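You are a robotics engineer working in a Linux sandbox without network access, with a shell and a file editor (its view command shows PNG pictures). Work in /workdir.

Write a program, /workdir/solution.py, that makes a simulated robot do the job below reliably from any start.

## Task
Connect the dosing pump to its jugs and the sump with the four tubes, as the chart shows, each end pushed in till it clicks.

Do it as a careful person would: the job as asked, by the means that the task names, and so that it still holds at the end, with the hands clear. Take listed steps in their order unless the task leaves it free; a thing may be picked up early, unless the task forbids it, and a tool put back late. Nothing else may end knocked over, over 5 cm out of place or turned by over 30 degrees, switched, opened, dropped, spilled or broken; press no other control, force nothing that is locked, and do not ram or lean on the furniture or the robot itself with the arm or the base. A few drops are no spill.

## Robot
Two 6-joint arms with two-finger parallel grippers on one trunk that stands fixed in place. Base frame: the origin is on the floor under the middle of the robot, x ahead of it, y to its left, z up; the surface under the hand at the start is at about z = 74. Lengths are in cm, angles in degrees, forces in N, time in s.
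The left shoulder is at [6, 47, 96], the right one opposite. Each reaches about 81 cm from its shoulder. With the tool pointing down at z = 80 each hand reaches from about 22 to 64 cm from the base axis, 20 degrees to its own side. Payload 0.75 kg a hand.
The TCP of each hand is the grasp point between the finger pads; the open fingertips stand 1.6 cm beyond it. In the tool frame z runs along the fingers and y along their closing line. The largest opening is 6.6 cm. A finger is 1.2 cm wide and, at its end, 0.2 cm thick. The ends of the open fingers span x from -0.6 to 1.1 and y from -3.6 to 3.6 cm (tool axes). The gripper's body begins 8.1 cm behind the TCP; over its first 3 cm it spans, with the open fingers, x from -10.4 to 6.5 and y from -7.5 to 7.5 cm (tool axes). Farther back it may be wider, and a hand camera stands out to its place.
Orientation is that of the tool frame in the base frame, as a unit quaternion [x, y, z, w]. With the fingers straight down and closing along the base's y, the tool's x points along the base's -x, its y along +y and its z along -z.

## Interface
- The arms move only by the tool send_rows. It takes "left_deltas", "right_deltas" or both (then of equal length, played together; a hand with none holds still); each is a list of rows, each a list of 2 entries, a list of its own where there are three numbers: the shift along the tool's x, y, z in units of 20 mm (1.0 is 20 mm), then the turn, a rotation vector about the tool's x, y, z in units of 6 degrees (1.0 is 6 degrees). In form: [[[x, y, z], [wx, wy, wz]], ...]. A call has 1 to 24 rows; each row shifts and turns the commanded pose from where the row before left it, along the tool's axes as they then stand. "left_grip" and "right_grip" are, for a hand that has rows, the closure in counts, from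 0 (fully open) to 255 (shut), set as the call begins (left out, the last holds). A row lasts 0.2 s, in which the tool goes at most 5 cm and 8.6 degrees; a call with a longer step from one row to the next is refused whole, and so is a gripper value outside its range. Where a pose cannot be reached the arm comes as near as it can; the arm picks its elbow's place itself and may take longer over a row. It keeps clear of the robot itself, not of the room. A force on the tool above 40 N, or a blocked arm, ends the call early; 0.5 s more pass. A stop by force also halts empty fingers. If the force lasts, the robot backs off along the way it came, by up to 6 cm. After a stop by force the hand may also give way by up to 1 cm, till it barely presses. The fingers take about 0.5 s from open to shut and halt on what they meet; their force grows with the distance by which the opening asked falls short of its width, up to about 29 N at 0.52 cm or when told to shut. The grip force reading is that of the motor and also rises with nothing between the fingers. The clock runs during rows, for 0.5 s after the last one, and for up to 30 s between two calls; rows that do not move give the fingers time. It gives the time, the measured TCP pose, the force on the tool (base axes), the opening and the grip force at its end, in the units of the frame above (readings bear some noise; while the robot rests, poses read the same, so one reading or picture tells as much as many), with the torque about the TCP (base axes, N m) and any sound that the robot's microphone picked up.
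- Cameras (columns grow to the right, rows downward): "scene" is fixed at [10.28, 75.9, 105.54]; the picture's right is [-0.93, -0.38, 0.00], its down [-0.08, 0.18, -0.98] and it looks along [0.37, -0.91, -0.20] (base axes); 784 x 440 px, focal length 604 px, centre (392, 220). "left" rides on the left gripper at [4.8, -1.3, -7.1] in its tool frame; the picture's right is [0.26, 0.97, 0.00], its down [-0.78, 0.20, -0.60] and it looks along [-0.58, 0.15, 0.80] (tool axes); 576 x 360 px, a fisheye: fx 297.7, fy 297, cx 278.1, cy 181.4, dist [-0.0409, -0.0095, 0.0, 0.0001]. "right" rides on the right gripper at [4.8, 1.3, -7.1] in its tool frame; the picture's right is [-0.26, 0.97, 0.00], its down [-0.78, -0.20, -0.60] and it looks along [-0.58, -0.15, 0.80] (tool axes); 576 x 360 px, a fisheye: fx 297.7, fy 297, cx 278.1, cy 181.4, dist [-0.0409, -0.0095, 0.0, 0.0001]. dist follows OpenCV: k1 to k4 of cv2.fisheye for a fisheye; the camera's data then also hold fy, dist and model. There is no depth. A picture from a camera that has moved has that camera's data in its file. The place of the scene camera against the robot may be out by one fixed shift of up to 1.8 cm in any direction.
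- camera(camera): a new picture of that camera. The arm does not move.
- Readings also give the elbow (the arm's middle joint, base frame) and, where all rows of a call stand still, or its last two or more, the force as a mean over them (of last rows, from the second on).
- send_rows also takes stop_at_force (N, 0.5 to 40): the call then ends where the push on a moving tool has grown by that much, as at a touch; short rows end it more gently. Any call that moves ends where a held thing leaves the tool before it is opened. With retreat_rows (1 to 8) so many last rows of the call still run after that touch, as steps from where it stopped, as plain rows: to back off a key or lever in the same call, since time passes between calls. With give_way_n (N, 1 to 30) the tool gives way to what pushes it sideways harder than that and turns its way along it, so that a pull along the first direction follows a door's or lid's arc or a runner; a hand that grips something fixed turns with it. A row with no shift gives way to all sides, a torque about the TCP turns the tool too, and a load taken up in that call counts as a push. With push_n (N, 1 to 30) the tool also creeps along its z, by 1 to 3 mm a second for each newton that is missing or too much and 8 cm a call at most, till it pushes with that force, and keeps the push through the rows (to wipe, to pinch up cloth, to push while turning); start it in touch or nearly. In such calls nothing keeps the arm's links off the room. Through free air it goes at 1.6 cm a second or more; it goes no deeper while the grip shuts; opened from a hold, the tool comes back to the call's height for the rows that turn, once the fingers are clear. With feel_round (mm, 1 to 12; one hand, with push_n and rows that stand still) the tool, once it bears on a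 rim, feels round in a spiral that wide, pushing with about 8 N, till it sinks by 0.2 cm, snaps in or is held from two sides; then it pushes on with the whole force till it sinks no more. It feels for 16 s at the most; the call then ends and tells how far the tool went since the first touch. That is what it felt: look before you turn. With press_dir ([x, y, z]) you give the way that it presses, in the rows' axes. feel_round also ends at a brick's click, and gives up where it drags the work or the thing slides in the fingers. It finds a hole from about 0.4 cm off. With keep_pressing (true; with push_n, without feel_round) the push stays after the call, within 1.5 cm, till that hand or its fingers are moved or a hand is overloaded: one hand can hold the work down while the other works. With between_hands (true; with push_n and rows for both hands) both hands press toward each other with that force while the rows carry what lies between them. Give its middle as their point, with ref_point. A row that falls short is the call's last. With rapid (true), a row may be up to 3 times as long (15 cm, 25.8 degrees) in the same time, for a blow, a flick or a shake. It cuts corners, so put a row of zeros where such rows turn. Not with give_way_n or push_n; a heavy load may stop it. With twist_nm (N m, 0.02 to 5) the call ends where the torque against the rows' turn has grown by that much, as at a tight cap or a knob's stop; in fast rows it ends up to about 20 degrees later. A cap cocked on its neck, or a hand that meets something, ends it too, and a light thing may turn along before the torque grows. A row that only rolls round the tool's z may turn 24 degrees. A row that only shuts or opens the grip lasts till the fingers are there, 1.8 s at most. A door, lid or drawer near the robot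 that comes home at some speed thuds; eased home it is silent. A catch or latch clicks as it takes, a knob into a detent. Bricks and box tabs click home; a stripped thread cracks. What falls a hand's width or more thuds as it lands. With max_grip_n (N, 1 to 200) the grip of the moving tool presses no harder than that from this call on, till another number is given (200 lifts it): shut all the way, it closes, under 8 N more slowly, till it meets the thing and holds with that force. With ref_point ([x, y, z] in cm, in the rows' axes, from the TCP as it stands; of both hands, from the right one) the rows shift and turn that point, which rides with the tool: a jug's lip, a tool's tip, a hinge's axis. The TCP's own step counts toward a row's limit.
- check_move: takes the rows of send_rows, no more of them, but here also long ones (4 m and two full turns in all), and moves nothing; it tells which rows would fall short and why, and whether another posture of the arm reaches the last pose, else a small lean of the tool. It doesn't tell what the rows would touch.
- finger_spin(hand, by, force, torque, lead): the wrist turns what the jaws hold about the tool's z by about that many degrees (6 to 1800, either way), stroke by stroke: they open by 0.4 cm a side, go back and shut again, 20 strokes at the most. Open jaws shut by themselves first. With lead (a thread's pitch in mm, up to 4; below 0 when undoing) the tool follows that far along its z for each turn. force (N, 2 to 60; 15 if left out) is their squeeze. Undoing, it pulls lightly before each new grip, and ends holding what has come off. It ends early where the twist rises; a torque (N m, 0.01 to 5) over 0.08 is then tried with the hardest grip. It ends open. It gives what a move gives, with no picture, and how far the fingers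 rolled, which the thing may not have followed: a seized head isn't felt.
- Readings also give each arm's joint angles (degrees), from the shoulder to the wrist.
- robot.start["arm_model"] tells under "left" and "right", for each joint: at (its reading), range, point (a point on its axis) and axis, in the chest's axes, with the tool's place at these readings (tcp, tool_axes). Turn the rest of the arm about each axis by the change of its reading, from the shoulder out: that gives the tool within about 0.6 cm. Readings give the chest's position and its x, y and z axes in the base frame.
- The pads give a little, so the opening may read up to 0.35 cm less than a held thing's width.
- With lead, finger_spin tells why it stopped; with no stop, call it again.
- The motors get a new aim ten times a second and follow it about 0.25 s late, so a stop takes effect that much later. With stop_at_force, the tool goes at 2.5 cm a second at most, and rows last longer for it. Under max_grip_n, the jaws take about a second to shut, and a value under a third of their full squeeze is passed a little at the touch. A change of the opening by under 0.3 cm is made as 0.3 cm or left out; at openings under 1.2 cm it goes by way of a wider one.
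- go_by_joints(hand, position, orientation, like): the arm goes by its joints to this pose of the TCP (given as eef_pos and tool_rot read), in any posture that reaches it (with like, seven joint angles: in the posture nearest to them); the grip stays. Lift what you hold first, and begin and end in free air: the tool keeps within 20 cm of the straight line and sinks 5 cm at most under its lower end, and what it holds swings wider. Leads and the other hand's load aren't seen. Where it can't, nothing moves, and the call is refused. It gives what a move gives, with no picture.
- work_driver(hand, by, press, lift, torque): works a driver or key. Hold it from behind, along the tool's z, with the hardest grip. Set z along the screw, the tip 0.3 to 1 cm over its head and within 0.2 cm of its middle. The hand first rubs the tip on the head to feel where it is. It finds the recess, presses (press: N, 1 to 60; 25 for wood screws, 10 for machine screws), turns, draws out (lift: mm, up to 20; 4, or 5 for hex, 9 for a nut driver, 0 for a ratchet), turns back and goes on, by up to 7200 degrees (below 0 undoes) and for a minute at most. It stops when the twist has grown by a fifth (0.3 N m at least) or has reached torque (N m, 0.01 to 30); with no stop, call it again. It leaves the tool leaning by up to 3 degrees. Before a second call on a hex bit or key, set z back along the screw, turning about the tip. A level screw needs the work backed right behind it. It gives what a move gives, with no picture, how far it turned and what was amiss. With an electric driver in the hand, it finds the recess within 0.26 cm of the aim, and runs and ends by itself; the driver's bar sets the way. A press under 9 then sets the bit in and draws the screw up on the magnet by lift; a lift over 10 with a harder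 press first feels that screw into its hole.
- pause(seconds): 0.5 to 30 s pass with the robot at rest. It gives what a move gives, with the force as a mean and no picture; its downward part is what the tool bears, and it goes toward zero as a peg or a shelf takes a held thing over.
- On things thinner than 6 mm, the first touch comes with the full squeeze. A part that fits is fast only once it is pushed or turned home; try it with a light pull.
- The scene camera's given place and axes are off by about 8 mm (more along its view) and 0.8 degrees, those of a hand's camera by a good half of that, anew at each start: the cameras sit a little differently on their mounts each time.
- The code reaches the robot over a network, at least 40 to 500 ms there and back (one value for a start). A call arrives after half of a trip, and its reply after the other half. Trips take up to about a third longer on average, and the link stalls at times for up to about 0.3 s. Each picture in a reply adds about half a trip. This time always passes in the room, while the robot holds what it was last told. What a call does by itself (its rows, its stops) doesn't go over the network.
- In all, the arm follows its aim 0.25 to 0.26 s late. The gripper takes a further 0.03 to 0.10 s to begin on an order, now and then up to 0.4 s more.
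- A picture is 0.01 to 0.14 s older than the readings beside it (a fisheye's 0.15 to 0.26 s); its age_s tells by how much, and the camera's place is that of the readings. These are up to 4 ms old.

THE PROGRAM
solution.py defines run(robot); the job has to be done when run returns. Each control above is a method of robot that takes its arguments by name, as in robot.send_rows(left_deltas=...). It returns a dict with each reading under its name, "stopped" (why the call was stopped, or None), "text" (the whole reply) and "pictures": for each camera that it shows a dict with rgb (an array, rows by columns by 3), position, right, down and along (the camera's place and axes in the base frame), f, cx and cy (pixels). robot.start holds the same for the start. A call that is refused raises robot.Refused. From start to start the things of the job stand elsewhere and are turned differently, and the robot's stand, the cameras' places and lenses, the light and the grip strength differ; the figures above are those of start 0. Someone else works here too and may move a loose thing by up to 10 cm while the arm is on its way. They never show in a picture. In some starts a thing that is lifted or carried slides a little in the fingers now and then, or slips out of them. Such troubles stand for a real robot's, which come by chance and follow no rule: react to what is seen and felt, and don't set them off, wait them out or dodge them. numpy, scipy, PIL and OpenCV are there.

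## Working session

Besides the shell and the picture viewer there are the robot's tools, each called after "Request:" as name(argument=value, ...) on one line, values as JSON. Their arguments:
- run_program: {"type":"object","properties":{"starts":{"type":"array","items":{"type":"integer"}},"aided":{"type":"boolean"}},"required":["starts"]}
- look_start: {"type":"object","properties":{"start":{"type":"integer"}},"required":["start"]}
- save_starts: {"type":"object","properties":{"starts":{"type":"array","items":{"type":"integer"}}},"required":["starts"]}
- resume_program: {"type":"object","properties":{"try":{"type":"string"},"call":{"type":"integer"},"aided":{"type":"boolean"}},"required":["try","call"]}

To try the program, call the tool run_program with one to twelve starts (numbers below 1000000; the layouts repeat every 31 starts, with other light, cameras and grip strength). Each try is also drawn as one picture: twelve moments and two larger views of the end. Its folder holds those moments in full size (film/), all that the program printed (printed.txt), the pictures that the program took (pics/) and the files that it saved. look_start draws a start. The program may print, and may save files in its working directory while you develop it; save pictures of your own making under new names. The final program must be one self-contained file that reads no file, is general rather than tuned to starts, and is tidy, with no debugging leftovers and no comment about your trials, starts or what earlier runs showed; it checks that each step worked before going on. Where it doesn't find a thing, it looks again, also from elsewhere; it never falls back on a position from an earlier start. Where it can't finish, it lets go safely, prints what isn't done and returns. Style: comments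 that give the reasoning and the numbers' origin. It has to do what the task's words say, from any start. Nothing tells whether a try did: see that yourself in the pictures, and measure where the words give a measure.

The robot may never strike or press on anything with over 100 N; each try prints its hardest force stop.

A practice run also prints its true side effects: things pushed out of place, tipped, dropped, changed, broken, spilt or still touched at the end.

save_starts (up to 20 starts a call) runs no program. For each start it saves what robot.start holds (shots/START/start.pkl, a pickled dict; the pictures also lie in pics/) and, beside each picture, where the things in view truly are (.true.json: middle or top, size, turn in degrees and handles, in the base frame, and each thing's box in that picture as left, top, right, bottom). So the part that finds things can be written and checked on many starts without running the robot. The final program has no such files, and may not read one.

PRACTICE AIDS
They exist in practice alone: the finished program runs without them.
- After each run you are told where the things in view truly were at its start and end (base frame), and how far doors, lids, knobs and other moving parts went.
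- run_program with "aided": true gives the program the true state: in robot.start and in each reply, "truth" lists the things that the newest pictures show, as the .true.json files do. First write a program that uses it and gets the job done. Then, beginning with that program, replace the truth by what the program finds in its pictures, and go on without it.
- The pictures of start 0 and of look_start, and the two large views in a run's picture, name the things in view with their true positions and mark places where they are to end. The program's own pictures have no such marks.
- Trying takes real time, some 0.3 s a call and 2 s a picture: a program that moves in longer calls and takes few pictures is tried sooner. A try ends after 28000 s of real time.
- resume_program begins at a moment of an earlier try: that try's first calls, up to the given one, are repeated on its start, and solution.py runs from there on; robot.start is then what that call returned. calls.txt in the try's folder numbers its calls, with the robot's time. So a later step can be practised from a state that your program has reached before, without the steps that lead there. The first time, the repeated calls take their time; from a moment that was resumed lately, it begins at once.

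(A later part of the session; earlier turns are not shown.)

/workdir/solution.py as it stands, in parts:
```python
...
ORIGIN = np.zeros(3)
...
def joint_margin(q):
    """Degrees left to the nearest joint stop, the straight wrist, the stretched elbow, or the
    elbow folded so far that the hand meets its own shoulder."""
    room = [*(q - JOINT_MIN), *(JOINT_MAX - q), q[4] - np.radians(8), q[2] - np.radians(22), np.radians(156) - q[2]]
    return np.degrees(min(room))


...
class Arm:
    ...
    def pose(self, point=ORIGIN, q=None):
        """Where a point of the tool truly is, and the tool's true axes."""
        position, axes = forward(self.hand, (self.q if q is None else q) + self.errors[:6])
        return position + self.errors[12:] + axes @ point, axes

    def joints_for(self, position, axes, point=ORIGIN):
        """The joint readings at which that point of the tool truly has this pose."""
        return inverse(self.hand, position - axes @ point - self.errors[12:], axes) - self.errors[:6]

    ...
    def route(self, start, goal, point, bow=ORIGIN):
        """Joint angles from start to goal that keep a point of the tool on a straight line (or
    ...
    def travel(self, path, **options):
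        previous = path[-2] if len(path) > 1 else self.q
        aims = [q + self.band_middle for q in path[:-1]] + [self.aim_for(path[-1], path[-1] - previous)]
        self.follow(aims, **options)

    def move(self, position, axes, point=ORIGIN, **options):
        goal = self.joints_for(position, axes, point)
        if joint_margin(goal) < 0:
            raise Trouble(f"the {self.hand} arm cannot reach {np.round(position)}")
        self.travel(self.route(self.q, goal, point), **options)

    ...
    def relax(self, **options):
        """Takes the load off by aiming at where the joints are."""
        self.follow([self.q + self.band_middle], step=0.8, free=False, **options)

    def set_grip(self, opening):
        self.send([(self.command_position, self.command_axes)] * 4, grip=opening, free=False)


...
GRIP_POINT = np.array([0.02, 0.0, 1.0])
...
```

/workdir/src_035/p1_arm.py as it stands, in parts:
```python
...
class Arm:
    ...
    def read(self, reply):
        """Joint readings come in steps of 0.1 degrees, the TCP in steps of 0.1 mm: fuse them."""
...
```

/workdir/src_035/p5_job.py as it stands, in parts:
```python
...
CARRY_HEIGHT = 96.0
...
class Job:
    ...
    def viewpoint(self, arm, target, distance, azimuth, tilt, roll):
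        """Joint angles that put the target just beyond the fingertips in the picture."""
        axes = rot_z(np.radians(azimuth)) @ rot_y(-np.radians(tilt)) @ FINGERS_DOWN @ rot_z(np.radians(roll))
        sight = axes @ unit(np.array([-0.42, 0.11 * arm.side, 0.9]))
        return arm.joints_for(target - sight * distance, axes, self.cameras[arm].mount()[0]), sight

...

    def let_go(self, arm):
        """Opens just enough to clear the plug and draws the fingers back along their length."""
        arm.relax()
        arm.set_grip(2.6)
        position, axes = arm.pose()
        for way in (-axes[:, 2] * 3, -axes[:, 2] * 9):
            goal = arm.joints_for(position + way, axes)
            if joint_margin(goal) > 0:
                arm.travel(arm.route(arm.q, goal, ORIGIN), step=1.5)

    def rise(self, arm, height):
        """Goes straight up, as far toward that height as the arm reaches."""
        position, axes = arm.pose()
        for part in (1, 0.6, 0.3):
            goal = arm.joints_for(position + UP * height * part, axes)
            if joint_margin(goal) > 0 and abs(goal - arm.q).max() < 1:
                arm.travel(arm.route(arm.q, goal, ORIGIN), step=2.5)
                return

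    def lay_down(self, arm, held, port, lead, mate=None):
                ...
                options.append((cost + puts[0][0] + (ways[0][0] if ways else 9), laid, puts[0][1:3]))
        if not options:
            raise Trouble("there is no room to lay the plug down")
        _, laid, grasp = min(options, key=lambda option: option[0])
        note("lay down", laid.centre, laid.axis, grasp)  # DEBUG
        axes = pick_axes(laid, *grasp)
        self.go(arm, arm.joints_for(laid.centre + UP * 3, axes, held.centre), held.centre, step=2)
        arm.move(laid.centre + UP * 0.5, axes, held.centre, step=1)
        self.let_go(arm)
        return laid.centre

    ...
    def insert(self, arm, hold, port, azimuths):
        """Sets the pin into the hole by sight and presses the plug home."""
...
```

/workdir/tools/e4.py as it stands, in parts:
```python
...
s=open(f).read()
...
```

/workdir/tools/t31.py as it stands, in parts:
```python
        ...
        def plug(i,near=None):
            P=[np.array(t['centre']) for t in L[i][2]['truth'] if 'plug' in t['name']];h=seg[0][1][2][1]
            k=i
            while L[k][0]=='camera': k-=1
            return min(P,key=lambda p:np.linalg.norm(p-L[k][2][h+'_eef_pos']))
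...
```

View /workdir/v/b.png

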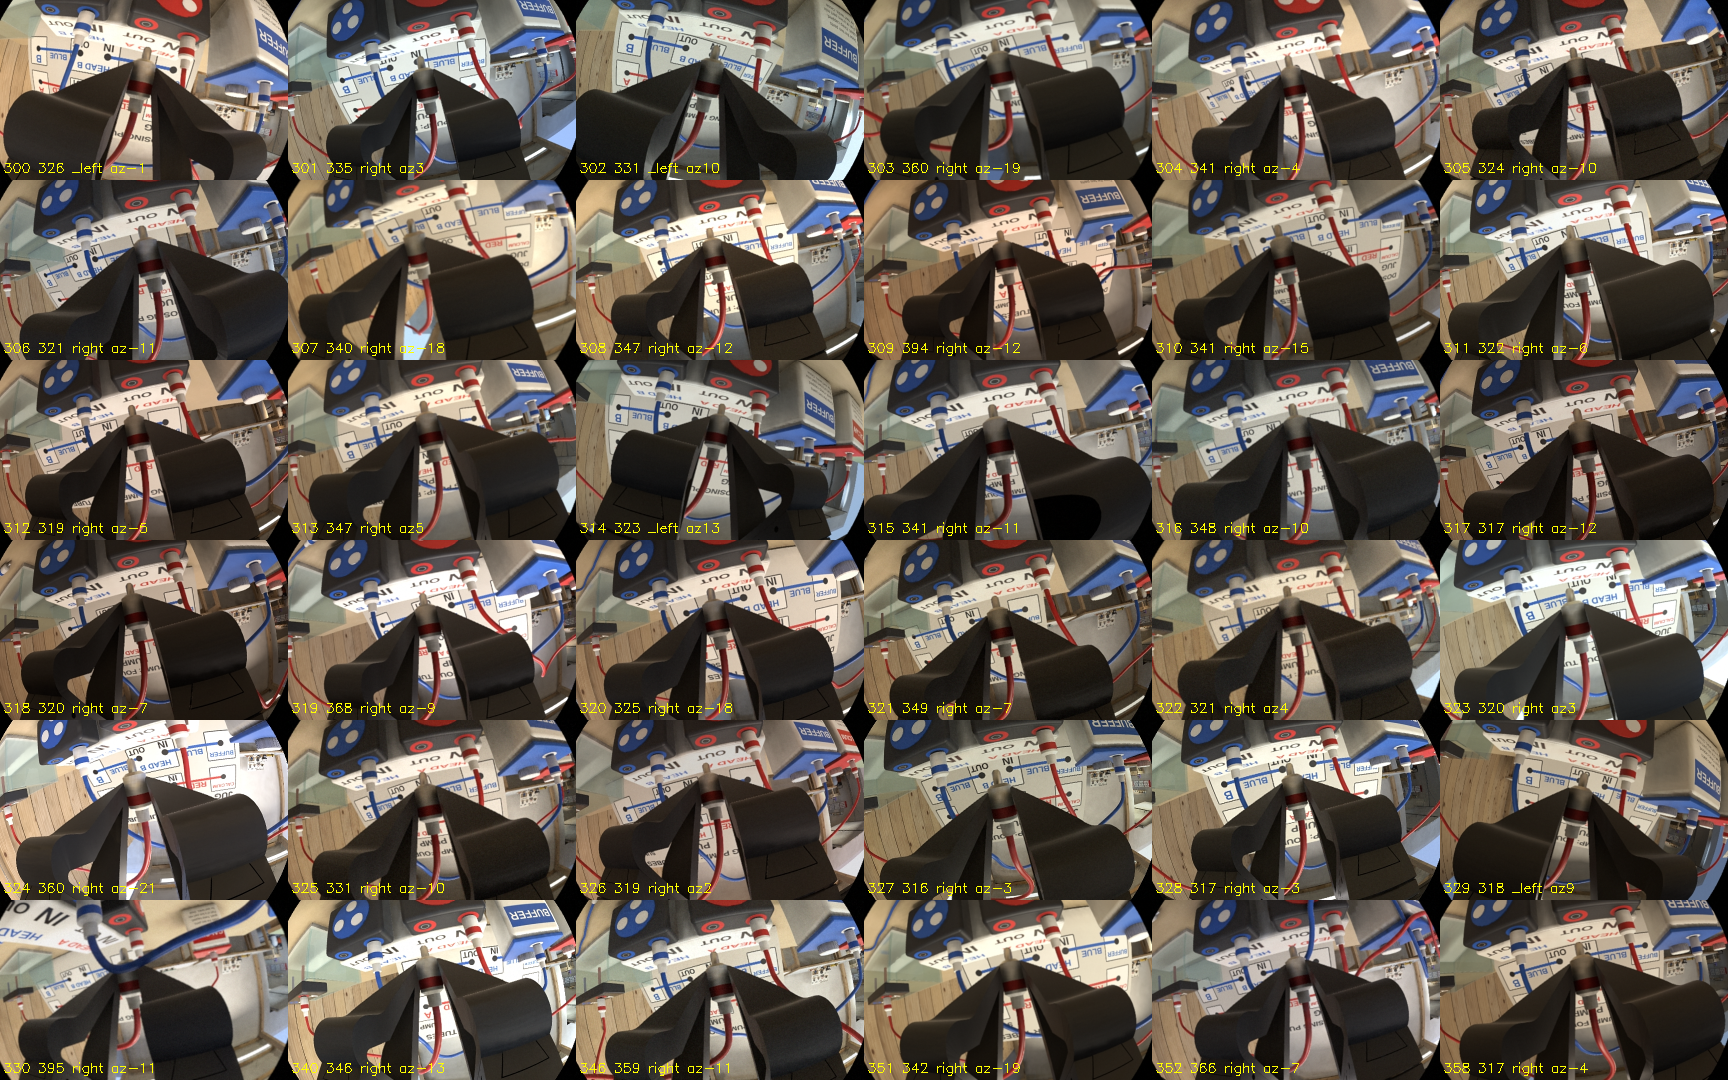

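View /workdir/v/a.png

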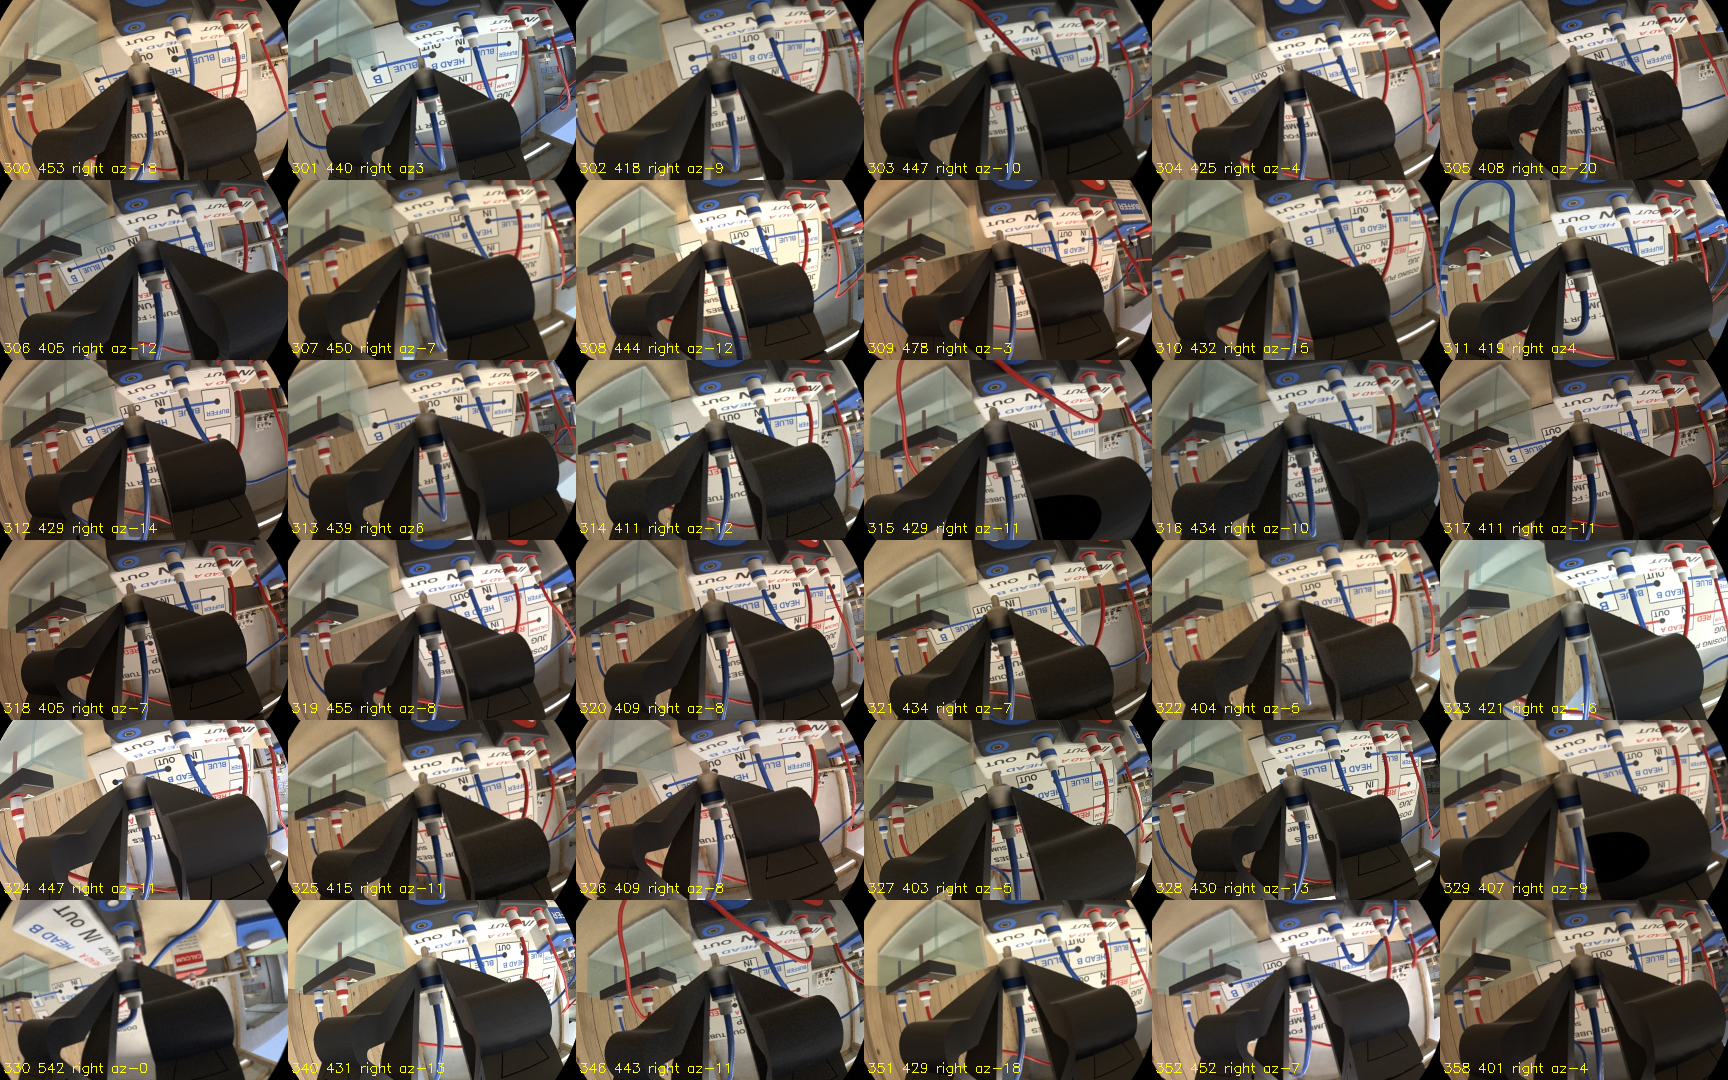

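```bash
cd /workdir; sed -n 120,311p src/p1_arm.py; grep -n "class View" -A62 src/p2_see.py
```

```text
    return np.vstack([np.cross(axes, position + tool @ point - pivots).T, axes.T])


def joint_margin(q):
    """Degrees left to the nearest joint stop, the straight wrist, the stretched elbow, or the
    elbow folded so far that the hand meets its own shoulder."""
    room = [*(q - JOINT_MIN), *(JOINT_MAX - q), q[4] - np.radians(8), q[2] - np.radians(22), np.radians(156) - q[2]]
    return np.degrees(min(room))


# ---------------------------------------------------------------------------------------
# One arm
# ---------------------------------------------------------------------------------------

# Friction lets each joint rest anywhere in a band round its aim. These are the bands' widths,
# where they lie under the arm's own weight, and the joints' stiffness (N m per radian), as
# the joint and force readings show them.
BAND = np.radians([0.55, 1.15, 0.9, 0.35, 0.25, 0.8])
BAND_MIDDLE = np.radians([0.0, -0.5, -0.3, 0.0, -0.3, 0.0])
STIFFNESS = np.array([90.0, 215.0, 180.0, 50.0, 100.0, 10.0])


class Trouble(Exception):
    """A step did not work; the message says which."""


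class Arm:
    """Moves one arm in true coordinates, allowing for its calibration and its friction."""

    def __init__(self, robot, hand):
        self.robot, self.hand, self.side = robot, hand, SIDE[hand]
        # Joint offsets (6), the camera's shift (3) and turn (3) on its mount, the stand's shift (3).
        self.errors = np.zeros(15)
        self.band_middle = BAND_MIDDLE.copy()
        self.heard = ""
        self.read(robot.start)
        self.take_measured_as_command()

    def read(self, reply):
        """Joint readings come in steps of 0.1 degrees, the TCP in steps of 0.1 mm: fuse them."""
        hand = self.hand
        self.read_position = np.array(reply[hand + "_eef_pos"])
        self.read_axes = Rotation.from_quat(reply[hand + "_tool_rot"]).as_matrix()
        q = np.radians(reply[hand + "_joint angles"])[[0, 1, 3, 4, 5, 6]]
        q *= [-self.side, 1, 1, -self.side, 1, -self.side]
        position, axes = forward(hand, q)
        miss = np.r_[self.read_position - position, turn_vector(self.read_axes @ axes.T)]
        weight = np.repeat([1 / 0.005, 1 / 0.0007], 3)
        system = np.vstack([jacobian(hand, q) * weight[:, None], np.eye(6) / 0.0005])
        self.q = q + np.linalg.lstsq(system, np.r_[miss * weight, np.zeros(6)], rcond=None)[0]
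        self.opening = reply[hand + "_grip_width"]
        self.force = np.array(reply[hand + "_wrist_force"])  # DEBUG

    def take_measured_as_command(self):
        self.command = self.q.copy()
        self.command_position, self.command_axes = self.read_position, self.read_axes

    def pose(self, point=ORIGIN, q=None):
        """Where a point of the tool truly is, and the tool's true axes."""
        position, axes = forward(self.hand, (self.q if q is None else q) + self.errors[:6])
        return position + self.errors[12:] + axes @ point, axes

    def joints_for(self, position, axes, point=ORIGIN):
        """The joint readings at which that point of the tool truly has this pose."""
        return inverse(self.hand, position - axes @ point - self.errors[12:], axes) - self.errors[:6]

    def send(self, poses, grip=None, free=True, **options):
        """Plays commanded poses as rows. In free air, the joints that moved show one edge of
        their friction band, which keeps the estimate of the band up to date."""
        before = self.q
        if grip is not None:
            options[self.hand + "_grip"] = int(np.clip(255 * (1 - grip / 6.6), 0, 255))
        for first in range(0, len(poses), 24):
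            rows = []
            for position, axes in poses[first:first + 24]:
                # The robot takes shifts in steps of 0.1 mm, so the rest is carried over.
                shift = np.round(self.command_axes.T @ (position - self.command_position), 2)
                spin = np.degrees(turn_vector(self.command_axes.T @ axes))
                rows.append([(shift / 2).tolist(), (spin / 6).tolist()])
                self.command_position = self.command_position + self.command_axes @ shift
                self.command_axes = axes
            try:
                reply = self.robot.send_rows(**{self.hand + "_deltas": rows}, **options)
            except self.robot.Refused as refusal:
                self.take_measured_as_command()
                raise Trouble(f"a move of the {self.hand} arm was refused: {refusal}")
            self.read(reply)
            self.heard += " ".join(line for line in reply["text"].splitlines() if "heard" in line)
            if reply["stopped"] or "out of reach" in reply["text"]:
                self.take_measured_as_command()
                raise Trouble(f"the {self.hand} arm stopped: {reply['stopped'] or 'out of reach'}")
        self.command = inverse(self.hand, self.command_position, self.command_axes)
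        if free:
            lead, moved = self.command - self.q, self.q - before
            trust = np.select([abs(moved) > 0.02, abs(moved) > 0.002], [1.0, 0.6])
            middle = self.band_middle + trust * (lead - np.sign(moved) * BAND / 2 - self.band_middle)
            self.band_middle = np.clip(middle, lead - BAND / 2 - 0.001, lead + BAND / 2 + 0.001)

    def follow(self, commands, step=3.6, rest=1, **options):
        """Goes through a list of joint aims in rows of at most step cm and 7.5 degrees."""
        poses, last = [], self.command
        for command in commands:
            count = 1
            while True:
                part = [forward(self.hand, last + (command - last) * t) for t in np.linspace(0, 1, count + 1)]
                if all(np.linalg.norm(b[0] - a[0]) <= step and np.trace(a[1].T @ b[1]) > 1 + 2 * np.cos(0.13)
                       for a, b in zip(part, part[1:])) and abs(command - last).max() < 0.2 * count:
                    break
                count += 1
            poses += part[1:]
            last = command
        self.send(poses + poses[-1:] * rest, **options)

    def aim_for(self, q, sense):
        """The aim at which the joints, going in this sense, come to rest at q."""
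        return q + self.band_middle + np.clip(sense / 0.003, -1, 1) * BAND / 2

    def route(self, start, goal, point, bow=ORIGIN):
        """Joint angles from start to goal that keep a point of the tool on a straight line (or
        on an arch, that far off it), while the wrist turns the way its joints allow."""
        (a, _), (b, _) = self.pose(point, start), self.pose(point, goal)
        count = int(max(np.linalg.norm(b - a) / 3.0, abs(goal - start).max() / 0.12)) + 1
        path = []
        for t in np.linspace(0, 1, count + 1)[1:]:
            q = start + (goal - start) * t
            target = a + (b - a) * t + np.array(bow) * np.sin(np.pi * t)
            for _ in range(4):
                # Damped steps of the three large joints stay smooth near the end of the reach.
                j = jacobian(self.hand, q, point)[:3, :3]
                q[:3] += np.linalg.solve(j.T @ j + 9 * np.eye(3), j.T @ (target - self.pose(point, q)[0]))
            q[2] = max(q[2], min(start[2], goal[2], np.radians(22)))
            path.append(q)
        return path

    def travel(self, path, **options):
        previous = path[-2] if len(path) > 1 else self.q
        aims = [q + self.band_middle for q in path[:-1]] + [self.aim_for(path[-1], path[-1] - previous)]
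        self.follow(aims, **options)

    def move(self, position, axes, point=ORIGIN, **options):
        goal = self.joints_for(position, axes, point)
        if joint_margin(goal) < 0:
            raise Trouble(f"the {self.hand} arm cannot reach {np.round(position)}")
        self.travel(self.route(self.q, goal, point), **options)

    def nudge(self, target, point, step=0.6, rest=1, **options):
        """A fine move of a point of the tool. Any change of the commanded orientation stirs the
        wrist by some tenths of a degree, so only the position is commanded, and chosen such
        that the joints, with their friction bands, end with the point on the target."""
        wrist_jacobian = jacobian(self.hand, self.q, np.array([0, 0, -HAND]))[:3, :3]
        wanted, expected, best = self.q.copy(), self.q, None
        for damping in (1, 1, 1, 0.5, 0.5, 0.5, 0.5, 0.5):
            wanted[:3] += damping * np.linalg.solve(wrist_jacobian, target - self.pose(point, expected)[0])
            sense = (wanted - self.q) / 0.0006
            aim = wanted + self.band_middle + np.where(abs(sense) > 1, np.sign(sense), 0.6 * sense) * BAND / 2
            position, axes = forward(self.hand, aim)
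            position = position + (self.command_axes - axes)[:, 2] * HAND
            aim = inverse(self.hand, position, self.command_axes) - self.band_middle
            expected = np.clip(self.q, aim - BAND / 2, aim + BAND / 2)
            miss = np.linalg.norm((target - self.pose(point, expected)[0]) * [1, 1, 0.5])
            if best is None or miss < best[0]:
                best = miss, position
        way = best[1] - self.command_position
        count = int(np.linalg.norm(way) / step) + 1
        poses = [(self.command_position + way * (i + 1) / count, self.command_axes) for i in range(count)]
        self.send(poses + poses[-1:] * rest, **options)

    def press(self, position, axes, point, force):
        """Holds a pose and pushes with a force (N, mostly down). The arm is far softer one way than
        another, so each joint is wound up by its own share of the load; a plain move
        downward would push sideways nearly as hard as down."""
        q = self.joints_for(position, axes, point)
        sense = self.joints_for(position - UP, axes, point) - q
        torque = jacobian(self.hand, q, point)[:3].T @ force / 100
        self.follow([self.aim_for(q, sense) + torque / STIFFNESS], step=0.4, rest=3, free=False)

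    def relax(self, **options):
        """Takes the load off by aiming at where the joints are."""
        self.follow([self.q + self.band_middle], step=0.8, free=False, **options)

    def set_grip(self, opening):
        self.send([(self.command_position, self.command_axes)] * 4, grip=opening, free=False)


def grasp_axes(along, across, lean):
    """Tool axes for holding a plug whose pin points `along`: the fingers point `across` it,
    leaning by `lean` degrees toward the pin, which lies on the camera's side."""
    c, s = np.cos(np.radians(lean)), np.sin(np.radians(lean))
    x, z = along * c - across * s, along * s + across * c
    return np.column_stack([x, np.cross(z, x), z])


65:class View:
66-    """One picture, the pose it was taken from, and maps of what its pixels look like."""
67-
68-    def __init__(self, camera, rgb):
69-        self.camera, self.q, self.plugs = camera, camera.arm.q.copy(), {}
70-        self.place()
71-        if camera.gains is None:
72-            # The strip between the robot and the things is mostly bare table.
73-            strip = np.array([[x, y, TABLE] for x in np.arange(26, 42, 0.5) for y in np.arange(-35, 35, 0.5)])
74-            seen = sample(rgb.astype(np.float32), self.project(strip))
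75-            seen = seen[(seen[:, 0] > 90) & (seen.max(1) < 252)]
76-            camera.gains = TABLE_TINT / np.median(seen / seen[:, :1], 0) if len(seen) else np.ones(3)
77-        self.image = cv2.GaussianBlur(rgb.astype(np.float32), (0, 0), 0.6) * camera.gains.astype(np.float32)
78-        red, green, blue = np.moveaxis(self.image, -1, 0)
79-        self.tint = {"red": red - green, "blue": blue - red}
80-        self.coloured = colour_maps(self.image)
81-        self.white = ramp(blue / (red + 1), 0.78, 0.9) * ramp(green, 55, 90) * (1 - self.coloured["blue"])
82-        self.pale = self.image.min(2)
83-
84-    def place(self):
85-        position, axes = self.camera.mount()
86-        self.centre, self.tool = self.camera.arm.pose(position, self.q)
87-        self.axes = self.tool @ axes
88-
89-    def in_tool_frame(self):
90-        """The same picture for things that ride with the hand."""
91-        view = copy.copy(self)
92-        view.centre, view.axes = self.camera.mount()
93-        return view
94-
95-    def project(self, points):
96-        return self.camera.project((points - self.centre) @ self.axes)
97-
98-    def rays(self, pixels):
99-        return self.camera.unproject(pixels) @ self.axes.T
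100-
101-    def on_plane(self, pixels, height):
102-        rays = self.rays(pixels)
103-        return self.centre + rays * ((height - self.centre[2]) / rays[..., 2])[..., None]
104-
105-    def slopes(self, points):
106-        """Pixels per cm along x, y and z at these points."""
107-        pixels = self.project(points)
108-        return np.stack([(self.project(points + e * 0.01) - pixels) * 100 for e in np.eye(3)], -1)
109-
110-    def normals(self, points, tangents, outward):
111-        """Picture directions square to the tangents of an edge, on its outward side."""
112-        slopes = self.slopes(points)
113-        normals = unit(np.einsum("nij,nj->ni", slopes, tangents)[:, ::-1] * [1, -1])
114-        return normals * np.sign(np.einsum("ni,nij,nj->n", normals, slopes, outward))[:, None], slopes
115-
116-
117-def find_edges(image, pixels, normals, reach):
118-    """How far along each normal the image falls most steeply, and how steeply. In a colour
119-    image any change counts, and the outermost clear one is taken: a highlight on metal has
120-    far steeper edges than the metal's outline. One with colour inside it is a tube's edge."""
121-    margin = np.ceil(reach) + 1
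122-    steps = np.arange(-margin, margin + 0.01, 0.5)
123-    profile = sample(image, pixels[:, None] + steps[:, None] * normals[:, None])
124-    fall, steps = profile[:, :-2] - profile[:, 2:], steps[1:-1]
125-    if image.ndim == 3:
126-        fall = np.linalg.norm(fall, axis=-1) / np.sqrt(3)
127-        fall = np.pad(fall, ((0, 0), (1, 1)), constant_values=np.inf)
```

```bash
cd /workdir; cat > tools/probe.py <<'EOF'
import numpy as np,cv2
import p5_job as J
class P:
    def __init__(s,robot):
        s.robot=robot;s.j=J.Job(robot);s.ims=[];s.L,s.R=s.j.left,s.j.right
    def watch(s,target=(43,0,91),dist=24,az=70,tilt=75,roll=0):
        q,_=s.j.viewpoint(s.R,np.array(target,float),dist,az,tilt,roll);print('margin',J.joint_margin(q))
        s.R.travel(s.R.route(s.R.q,q,J.ORIGIN),grip=6.6)
    def shot(s,label,cams=('left','right')):
        row=[]
        for c in cams:
            r=s.robot.camera(camera=c);im=cv2.resize(r['pictures'][c]['rgb'][...,::-1].copy(),(576,360))
            cv2.putText(im,label,(5,20),0,0.7,(0,255,255),2);row.append(im)
        T={t['name']:t['centre'][:2] for t in r.get('truth',[]) if 'jug' in t['name'] or 'pump' in t['name']}
        print(label,np.round(s.L.pose()[0],1),T);s.ims.append(np.vstack(row))
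    def save(s,cols=3):
        ims=s.ims[:]
        while len(ims)%cols: ims.append(ims[0]*0)
        cv2.imwrite('/workdir/v/a.png',np.vstack([np.hstack(ims[i:i+cols]) for i in range(0,len(ims),cols)]))
        cv2.imwrite('probe.png',np.vstack([np.hstack(ims[i:i+cols]) for i in range(0,len(ims),cols)]))
EOF
cat > probe_solution.py <<'EOF'
import sys;sys.path.insert(0,'/workdir/tools');sys.path.insert(0,'/workdir/src')
import numpy as np,probe,p5_job as J
def run(robot):
    p=probe.P(robot);L=p.L
    p.watch((43,0,91),26,75,60,180)
    p.shot('seated')
    L.relax();L.set_grip(2.6);pos,ax=L.pose()
    L.move(pos-ax[:,2]*3,ax,step=1.5);p.shot('back3')
    for h in (4,8,12):
        L.move(pos-ax[:,2]*3+J.UP*h,ax,step=1.5);p.shot('up%d'%h)
    L.move(pos-ax[:,2]*3+J.UP*12-[8,0,0],ax,step=1.5);p.shot('back')
    p.save()
EOF
cp probe_solution.py solution.py
```

```text
(no output)
```

Request:
resume_program(try="037_start330", call=235, aided=true)

```text
start 330: the program crashed; ended at 482 s after 0 calls; force stops 0; side effects: dose a in plug is still touched; dose blue tube jug is still touched; picture: runs/040_start330/film.png
truly, at the start (base frame, cm): red dosing tube middle [35.5, 1.0, 75.0]; red tube plug middle [32.6, -10.3, 74.8], turned 1.0 degrees; red tube plug middle [37.3, -10.3, 74.8], turned 0.0 degrees; blue dosing tube middle [38.0, 12.7, 74.3]; blue tube plug middle [32.1, 2.7, 74.8], turned 160.0 degrees; blue tube plug middle [36.4, 1.1, 74.8], turned -16.0 degrees; red dosing tube middle [31.9, -30.0, 74.4]; red tube plug middle [29.8, -18.4, 74.8], turned 1.0 degrees; red tube plug middle [34.4, -18.5, 74.8], turned 177.0 degrees; blue dosing tube middle [40.3, -29.4, 74.4]; blue tube plug middle [39.6, -17.7, 74.8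], turned 170.0 degrees; blue tube plug middle [44.2, -18.3, 74.8], turned -5.0 degrees; nano sump middle [55.5, -32.2, 79.3], turned -79.0 degrees; buffer jug middle [54.5, 7.5, 79.9], turned -90.0 degrees; twin dosing pump middle [53.7, -8.8, 78.0], turned -84.0 degrees; calcium jug middle [63.0, 19.0, 79.9], turned -72.0 degrees
truly, at the end (base frame, cm): red dosing tube middle [57.2, 5.4, 92.9]; red tube plug middle [49.2, -2.4, 83.1], turned -167.0 degrees; blue dosing tube middle [45.3, -1.5, 87.1]; blue tube plug middle [50.1, -11.9, 83.1], turned -138.0 degrees; red dosing tube middle [31.9, -30.0, 74.4]; red tube plug middle [29.8, -18.4, 74.8], turned 1.0 degrees; red tube plug middle [34.4, -18.5, 74.8], turned 177.0 degrees; blue dosing tube middle [40.3, -29.4, 74.4]; blue tube plug middle [39.6, -17.7, 74.8], turned 170.0 degrees; blue tube plug middle [44.2, -18.3, 74.8], turned -5.0 degrees; twin dosing pump middle [53.6, -8.9, 78.0], turned -84.0 degrees; buffer jug middle [54.5, 7.5, 79.9], turned -90.0 degrees; calcium jug middle [63.0, 19.0, 79.9], turned -72.0 degrees; nano sump middle [55.5, -32.2, 79.3], turned -79.0 degrees; tubing chart middle [75.6, -18.4, 87.3], turned -88.0 degrees
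Traceback (most recent call last):
  File "solution.py", line 4, in run
    p=probe.P(robot);L=p.L
  File "/workdir/tools/probe.py", line 5, in __init__
    s.robot=robot;s.j=J.Job(robot);s.ims=[];s.L,s.R=s.j.left,s.j.right
                      ~~~~~^^^^^^^
  File "/workdir/src/p5_job.py", line 36, in __init__
    self.cameras = {arm: Camera(arm) for arm in self.arms}
                         ~~~~~~^^^^^
  File "/workdir/src/p2_see.py", line 30, in __init__
    picture = arm.robot.start["pictures"][arm.hand]
              ~~~~~~~~~~~~~~~~~~~~~~~~~~~^^^^^^^^^^
KeyError: 'left'
```

```bash
cd /workdir; python - <<'EOF'
s=open('tools/probe.py').read()
s=s.replace("s.robot=robot;s.j=J.Job(robot)","robot.start['pictures']={c:robot.camera(camera=c)['pictures'][c] for c in ('left','right')}\n        s.robot=robot;s.j=J.Job(robot)")
open('tools/probe.py','w').write(s)
EOF
sed -n 1,64p src/p2_see.py
```

```text
from p1_arm import *  # PART

# ---------------------------------------------------------------------------------------
# Pictures
# ---------------------------------------------------------------------------------------

COLOURS = ("red", "blue")
# The table top's colour ratios in white light; they give each camera's white balance.
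TABLE_TINT = np.array([1.0, 0.885, 0.735])


def sample(image, pixels):
    """Bilinear look-up of any array of pixels; zero outside the picture."""
    flat = pixels.reshape(-1, 2).astype(np.float32)
    padded = np.vstack([flat, np.zeros((-len(flat) % 512, 2), np.float32)]).reshape(-1, 512, 2)
    values = cv2.remap(image, padded, None, cv2.INTER_LINEAR)
    return values.reshape((-1,) + image.shape[2:])[:len(flat)].reshape(pixels.shape[:-1] + image.shape[2:])


def colour_maps(image):
    """How clearly red and how clearly blue each pixel is, from 0 to 1."""
    red, green, blue = np.moveaxis(image, -1, 0)
    return {"red": ramp((red - green) / (red + 20), 0.2, 0.45), "blue": ramp((blue - red) / (blue + 20), 0.08, 0.33)}


class Camera:
    """A hand's fisheye camera: its lens, its nominal mount and its white balance."""

    def __init__(self, arm):
        picture = arm.robot.start["pictures"][arm.hand]
        self.arm = arm
        self.focal = np.array([picture["f"], picture["fy"]])
        self.middle = np.array([picture["cx"], picture["cy"]])
        self.distortion = np.array(picture["dist"])
        u, _, v = np.linalg.svd(np.array([picture["right"], picture["down"], picture["along"]], float).T)
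        self.mount_axes = arm.read_axes.T @ u @ v
        self.mount_position = arm.read_axes.T @ (np.array(picture["position"]) - arm.read_position)
        self.gains = None

    def mount(self):
        """The calibrated place and axes of the camera in the tool frame."""
        errors = self.arm.errors
        return self.mount_position + errors[6:9], turn(errors[9:12]) @ self.mount_axes

    def stretch(self, angle):
        return 1 + np.polyval([*self.distortion[::-1], 0], angle ** 2)

    def project(self, local):
        radius = np.hypot(local[..., 0], local[..., 1]) + 1e-12
        angle = np.arctan2(radius, local[..., 2])
        return local[..., :2] * (angle * self.stretch(angle) / radius)[..., None] * self.focal + self.middle

    def unproject(self, pixels):
        flat = (pixels - self.middle) / self.focal
        radius = np.linalg.norm(flat, axis=-1) + 1e-12
        angle = radius
        for _ in range(8):
            angle = radius / self.stretch(angle)
        return np.concatenate([flat * (np.sin(angle) / radius)[..., None], np.cos(angle)[..., None]], -1)

    def look(self):
        return View(self, self.arm.robot.camera(camera=self.arm.hand)["pictures"][self.arm.hand]["rgb"])
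```

Request:
resume_program(try="037_start330", call=235, aided=true)

```text
start 330: the program crashed; ended at 495 s after 8 calls; force stops 0; side effects: dose blue tube jug is still touched; picture: runs/041_start330/film.png
truly, at the start (base frame, cm): red dosing tube middle [35.5, 1.0, 75.0]; red tube plug middle [32.6, -10.3, 74.8], turned 1.0 degrees; red tube plug middle [37.3, -10.3, 74.8], turned 0.0 degrees; blue dosing tube middle [38.0, 12.7, 74.3]; blue tube plug middle [32.1, 2.7, 74.8], turned 160.0 degrees; blue tube plug middle [36.4, 1.1, 74.8], turned -16.0 degrees; red dosing tube middle [31.9, -30.0, 74.4]; red tube plug middle [29.8, -18.4, 74.8], turned 1.0 degrees; red tube plug middle [34.4, -18.5, 74.8], turned 177.0 degrees; blue dosing tube middle [40.3, -29.4, 74.4]; blue tube plug middle [39.6, -17.7, 74.8], turned 170.0 degrees; blue tube plug middle [44.2, -18.3, 74.8], turned -5.0 degrees; nano sump middle [55.5, -32.2, 79.3], turned -79.0 degrees; buffer jug middle [54.5, 7.5, 79.9], turned -90.0 degrees; twin dosing pump middle [53.7, -8.8, 78.0], turned -84.0 degrees; calcium jug middle [63.0, 19.0, 79.9], turned -72.0 degrees
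truly, at the end (base frame, cm): red dosing tube middle [57.4, 5.4, 92.9]; red tube plug middle [60.2, 18.1, 85.8], turned 62.0 degrees; red tube plug middle [49.4, -2.4, 83.1], turned -167.0 degrees; blue dosing tube middle [45.5, -1.5, 87.2]; blue tube plug middle [50.4, -11.9, 83.2], turned -138.0 degrees; blue tube plug middle [51.5, 7.5, 85.7], turned 71.0 degrees; red dosing tube middle [31.9, -30.0, 74.4]; red tube plug middle [29.8, -18.4, 74.8], turned 1.0 degrees; red tube plug middle [34.4, -18.5, 74.8], turned 177.0 degrees; blue dosing tube middle [40.3, -29.4, 74.4]; blue tube plug middle [39.6, -17.7, 74.8], turned 170.0 degrees; blue tube plug middle [44.2, -18.3, 74.8], turned -5.0 degrees; twin dosing pump middle [53.7, -8.9, 78.0], turned -84.0 degrees; buffer jug middle [54.5, 7.5, 79.9], turned -90.0 degrees; calcium jug middle [63.0, 19.0, 79.9], turned -72.0 degrees; tubing chart middle [75.6, -18.4, 87.3], turned -88.0 degrees
margin 31.663101578702395
seated [46.9 -3.8 84.2] {'twin dosing pump': [53.6, -8.9], 'buffer jug': [54.5, 7.5], 'calcium jug': [63.0, 19.0]}
Traceback (most recent call last):
  File "solution.py", line 7, in run
    L.relax();L.set_grip(2.6);pos,ax=L.pose()
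              ~~~~~~~~~~^^^^^
  File "/workdir/src/p1_arm.py", line 301, in set_grip
    self.send([(self.command_position, self.command_axes)] * 4, grip=opening, free=False)
    ~~~~~~~~~^^^^^^^^^^^^^^^^^^^^^^^^^^^^^^^^^^^^^^^^^^^^^^^^^^^^^^^^^^^^^^^^^^^^^^^^^^^^
  File "/workdir/src/p1_arm.py", line 210, in send
    raise Trouble(f"the {self.hand} arm stopped: {reply['stopped'] or 'out of reach'}")
p1_arm.Trouble: the left arm stopped: out of reach
```

```bash
cd /workdir; cat > probe_solution.py <<'EOF'
import sys;sys.path.insert(0,'/workdir/tools');sys.path.insert(0,'/workdir/src')
import numpy as np,probe,p5_job as J
def run(robot):
    p=probe.P(robot);L=p.L
    def mv(*a):
        try: L.move(*a,step=1.5)
        except J.Trouble as t: print(t)
    p.watch((43,0,91),26,75,60,180)
    p.shot('open')
    pos,ax=L.pose()
    mv(pos-ax[:,2]*3,ax);p.shot('back3')
    for h in (4,8,12):
        mv(pos-ax[:,2]*3+J.UP*h,ax);p.shot('up%d'%h)
    mv(pos-ax[:,2]*3+J.UP*12-[8,0,0],ax);p.shot('back')
    p.save()
EOF
cp probe_solution.py solution.py
```

```text
(no output)
```

Request:
resume_program(try="037_start330", call=237, aided=true)

```text
start 330: the program ran to its end; ended at 509 s after 21 calls; force stops 0; side effects: none; picture: runs/042_start330/film.png
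truly, at the start (base frame, cm): red dosing tube middle [35.5, 1.0, 75.0]; red tube plug middle [32.6, -10.3, 74.8], turned 1.0 degrees; red tube plug middle [37.3, -10.3, 74.8], turned 0.0 degrees; blue dosing tube middle [38.0, 12.7, 74.3]; blue tube plug middle [32.1, 2.7, 74.8], turned 160.0 degrees; blue tube plug middle [36.4, 1.1, 74.8], turned -16.0 degrees; red dosing tube middle [31.9, -30.0, 74.4]; red tube plug middle [29.8, -18.4, 74.8], turned 1.0 degrees; red tube plug middle [34.4, -18.5, 74.8], turned 177.0 degrees; blue dosing tube middle [40.3, -29.4, 74.4]; blue tube plug middle [39.6, -17.7, 74.8], turned 170.0 degrees; blue tube plug middle [44.2, -18.3, 74.8], turned -5.0 degrees; nano sump middle [55.5, -32.2, 79.3], turned -79.0 degrees; buffer jug middle [54.5, 7.5, 79.9], turned -90.0 degrees; twin dosing pump middle [53.7, -8.8, 78.0], turned -84.0 degrees; calcium jug middle [63.0, 19.0, 79.9], turned -72.0 degrees
truly, at the end (base frame, cm): red dosing tube middle [57.4, 5.4, 92.9]; red tube plug middle [60.2, 18.1, 85.8], turned 62.0 degrees; red tube plug middle [49.4, -2.4, 83.1], turned -167.0 degrees; blue dosing tube middle [45.2, -1.8, 89.3]; blue tube plug middle [50.4, -11.9, 83.2], turned -138.0 degrees; blue tube plug middle [51.4, 7.5, 85.7], turned 71.0 degrees; red dosing tube middle [31.9, -30.0, 74.4]; red tube plug middle [29.8, -18.4, 74.8], turned 1.0 degrees; red tube plug middle [34.4, -18.5, 74.8], turned 177.0 degrees; blue dosing tube middle [40.3, -29.4, 74.4]; blue tube plug middle [39.6, -17.7, 74.8], turned 170.0 degrees; blue tube plug middle [44.2, -18.3, 74.8], turned -5.0 degrees; twin dosing pump middle [53.7, -8.9, 78.0], turned -84.0 degrees; buffer jug middle [54.5, 7.5, 79.9], turned -90.0 degrees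; nano sump middle [55.5, -32.2, 79.3], turned -79.0 degrees; calcium jug middle [63.0, 19.0, 79.9], turned -72.0 degrees
margin 31.663101578702395
open [47.  -3.8 84.2] {'twin dosing pump': [53.7, -8.9], 'buffer jug': [54.5, 7.5], 'calcium jug': [63.0, 19.0]}
back3 [44.9 -3.1 86.3] {'twin dosing pump': [53.7, -8.9], 'buffer jug': [54.5, 7.5], 'calcium jug': [63.0, 19.0]}
up4 [44.7 -3.1 90. ] {'twin dosing pump': [53.7, -8.9], 'buffer jug': [54.5, 7.5], 'calcium jug': [63.0, 19.0]}
up8 [44.6 -3.2 94.1] {'twin dosing pump': [53.7, -8.9], 'buffer jug': [54.5, 7.5], 'calcium jug': [63.0, 19.0]}
up12 [44.6 -3.2 98.1] {'buffer jug': [54.5, 7.5], 'twin dosing pump': [53.7, -8.9], 'calcium jug': [63.0, 19.0]}
back [36.4 -3.3 98. ] {'twin dosing pump': [53.7, -8.9], 'buffer jug': [54.5, 7.5], 'calcium jug': [63.0, 19.0]}
```

View /workdir/v/a.png

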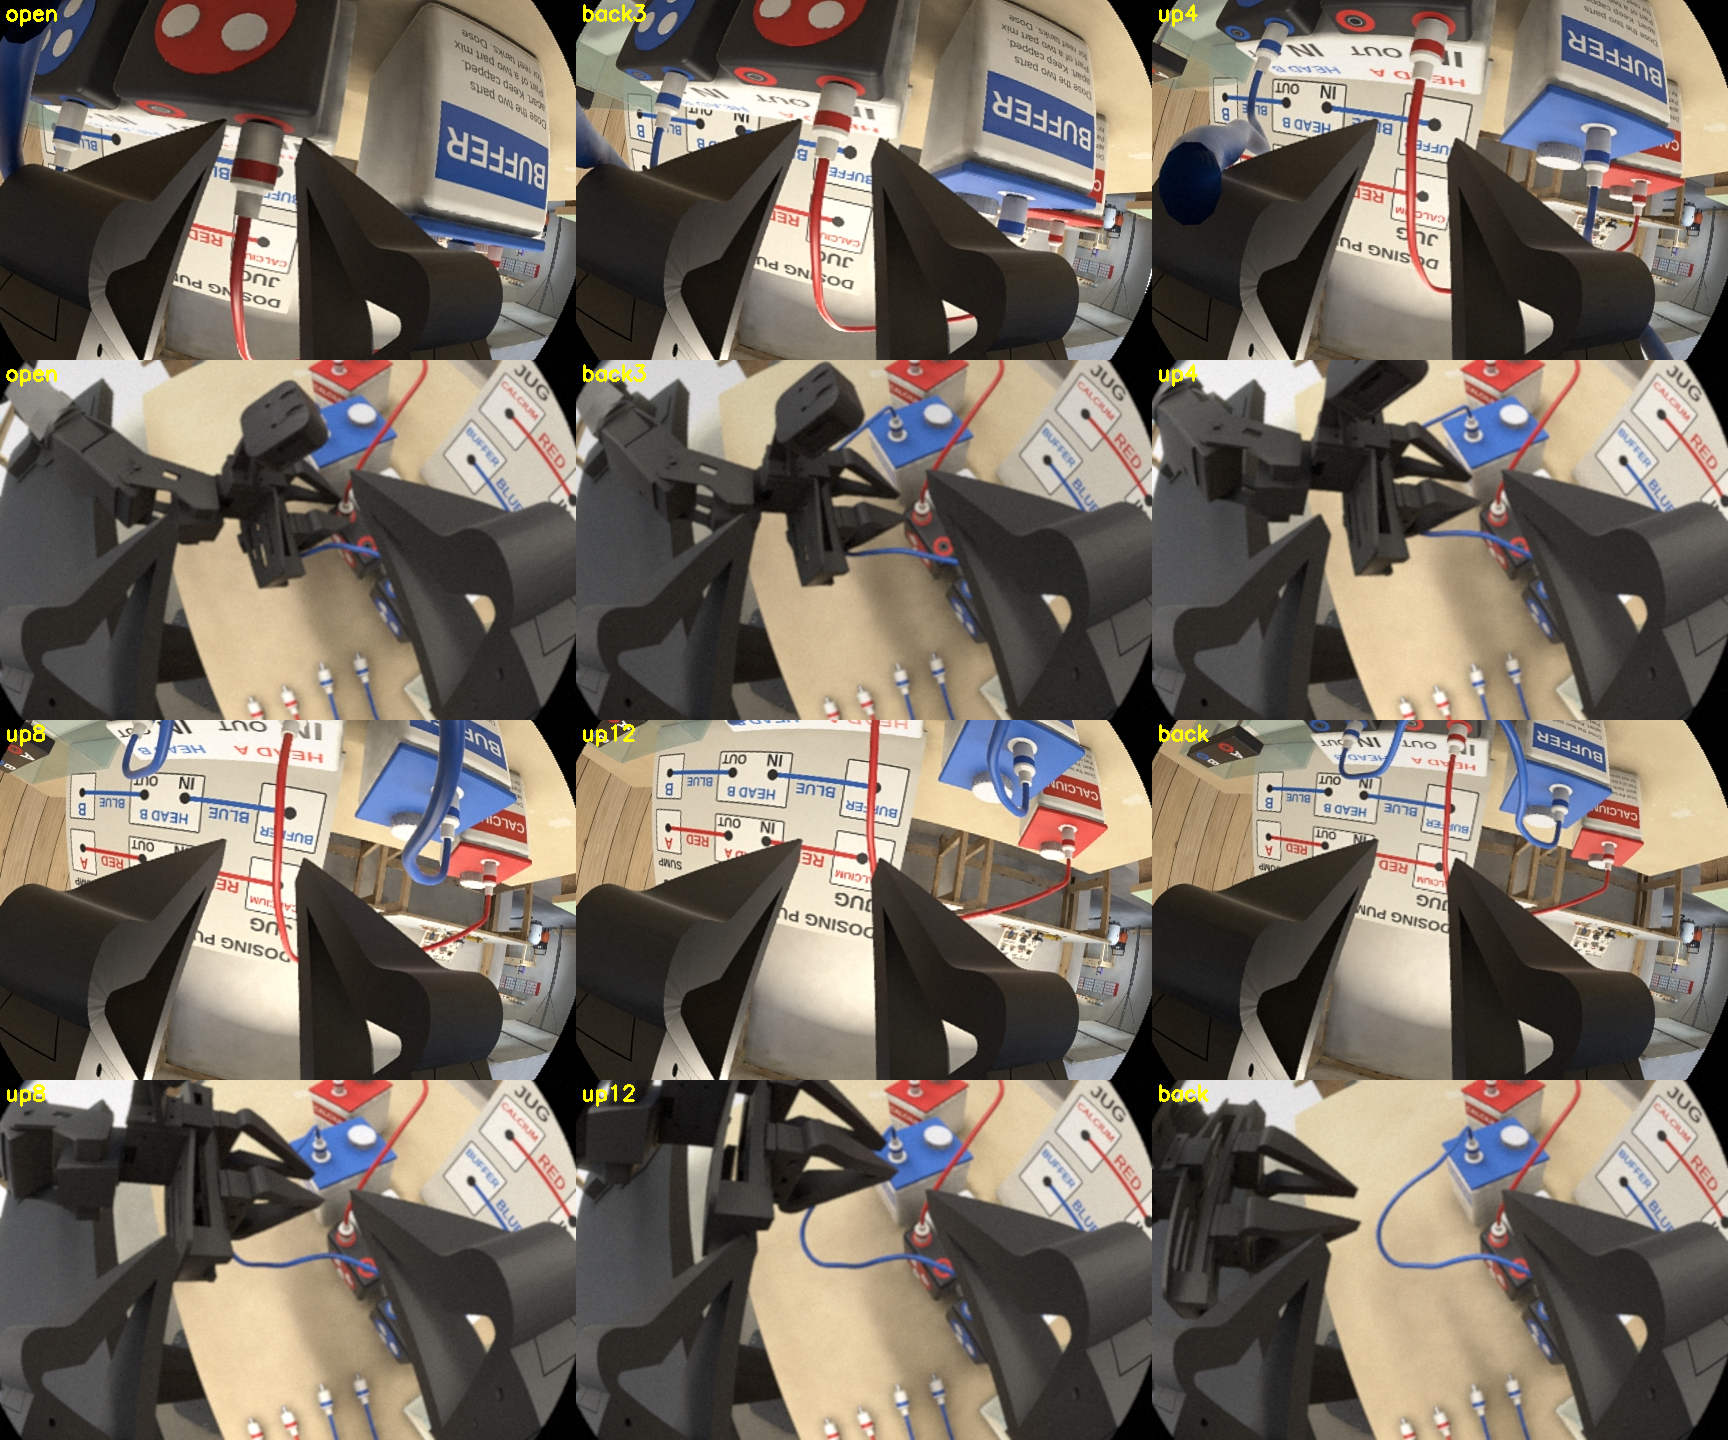

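```bash
cd /workdir; python - <<'EOF'
p='src/p5_job.py';s=open(p).read()
old=s[s.index("    def let_go(self, arm):"):s.index("    def rise(self, arm, height):")]
new='''    def let_go(self, arm, height=0):
        """Opens just enough to clear the plug and draws the fingers back along their length. If a
        height is given, the hand rises to it once the fingertips are off the plug."""
        arm.relax()
        arm.set_grip(2.6)
        position, axes = arm.pose(GRIP_POINT)
        clear = position - axes[:, 2] * 3
        raised = np.r_[clear[:2], max(clear[2], height)]
        for place in [clear] + [raised] * bool(height) + [raised - axes[:, 2] * 6]:
            goal = arm.joints_for(place, axes, GRIP_POINT)
            if joint_margin(goal) > 0:
                arm.travel(arm.route(arm.q, goal, GRIP_POINT), step=1.5)

'''
new='''    def draw_back(self, arm, distance):
        """Draws the fingers back along their length, if the arm reaches there."""
        position, axes = arm.pose()
        goal = arm.joints_for(position - axes[:, 2] * distance, axes)
        if joint_margin(goal) > 0:
            arm.travel(arm.route(arm.q, goal, ORIGIN), step=1.5)

    def let_go(self, arm, upward=False):
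        """Opens just enough to clear the plug and draws back. A hand that came down from above leaves
        upward, too: if a fitted tube's arch has sunk toward the robot, the camera stands inside it,
        and going straight back would drag the jug and the pump along."""
        arm.relax()
        arm.set_grip(2.6)
        self.draw_back(arm, 3)
        if upward:
            self.rise(arm, CARRY_HEIGHT - arm.pose(GRIP_POINT)[0][2])
        self.draw_back(arm, 6)

'''
s=s.replace(old,new)
s=s.replace("            self.let_go(arm)\n            return lead.toward","            self.let_go(arm, upward=not second)\n            return lead.toward")
open(p,'w').write(s)
EOF
diff src_035/p5_job.py src/p5_job.py; cp dev_solution.py solution.py
```

```text
227,228c227,237
<     def let_go(self, arm):
<         """Opens just enough to clear the plug and draws the fingers back along their length."""
---
>     def draw_back(self, arm, distance):
>         """Draws the fingers back along their length, if the arm reaches there."""
>         position, axes = arm.pose()
>         goal = arm.joints_for(position - axes[:, 2] * distance, axes)
>         if joint_margin(goal) > 0:
>             arm.travel(arm.route(arm.q, goal, ORIGIN), step=1.5)
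> 
>     def let_go(self, arm, upward=False):
>         """Opens just enough to clear the plug and draws back. A hand that came down from above leaves
>         upward, too: if a fitted tube's arch has sunk toward the robot, the camera stands inside it,
>         and going straight back would drag the jug and the pump along."""
231,235c240,243
<         position, axes = arm.pose()
<         for way in (-axes[:, 2] * 3, -axes[:, 2] * 9):
<             goal = arm.joints_for(position + way, axes)
<             if joint_margin(goal) > 0:
<                 arm.travel(arm.route(arm.q, goal, ORIGIN), step=1.5)
---
>         self.draw_back(arm, 3)
>         if upward:
>             self.rise(arm, CARRY_HEIGHT - arm.pose(GRIP_POINT)[0][2])
>         self.draw_back(arm, 6)
547c555
<             self.let_go(arm)
---
>             self.let_go(arm, upward=not second)
```

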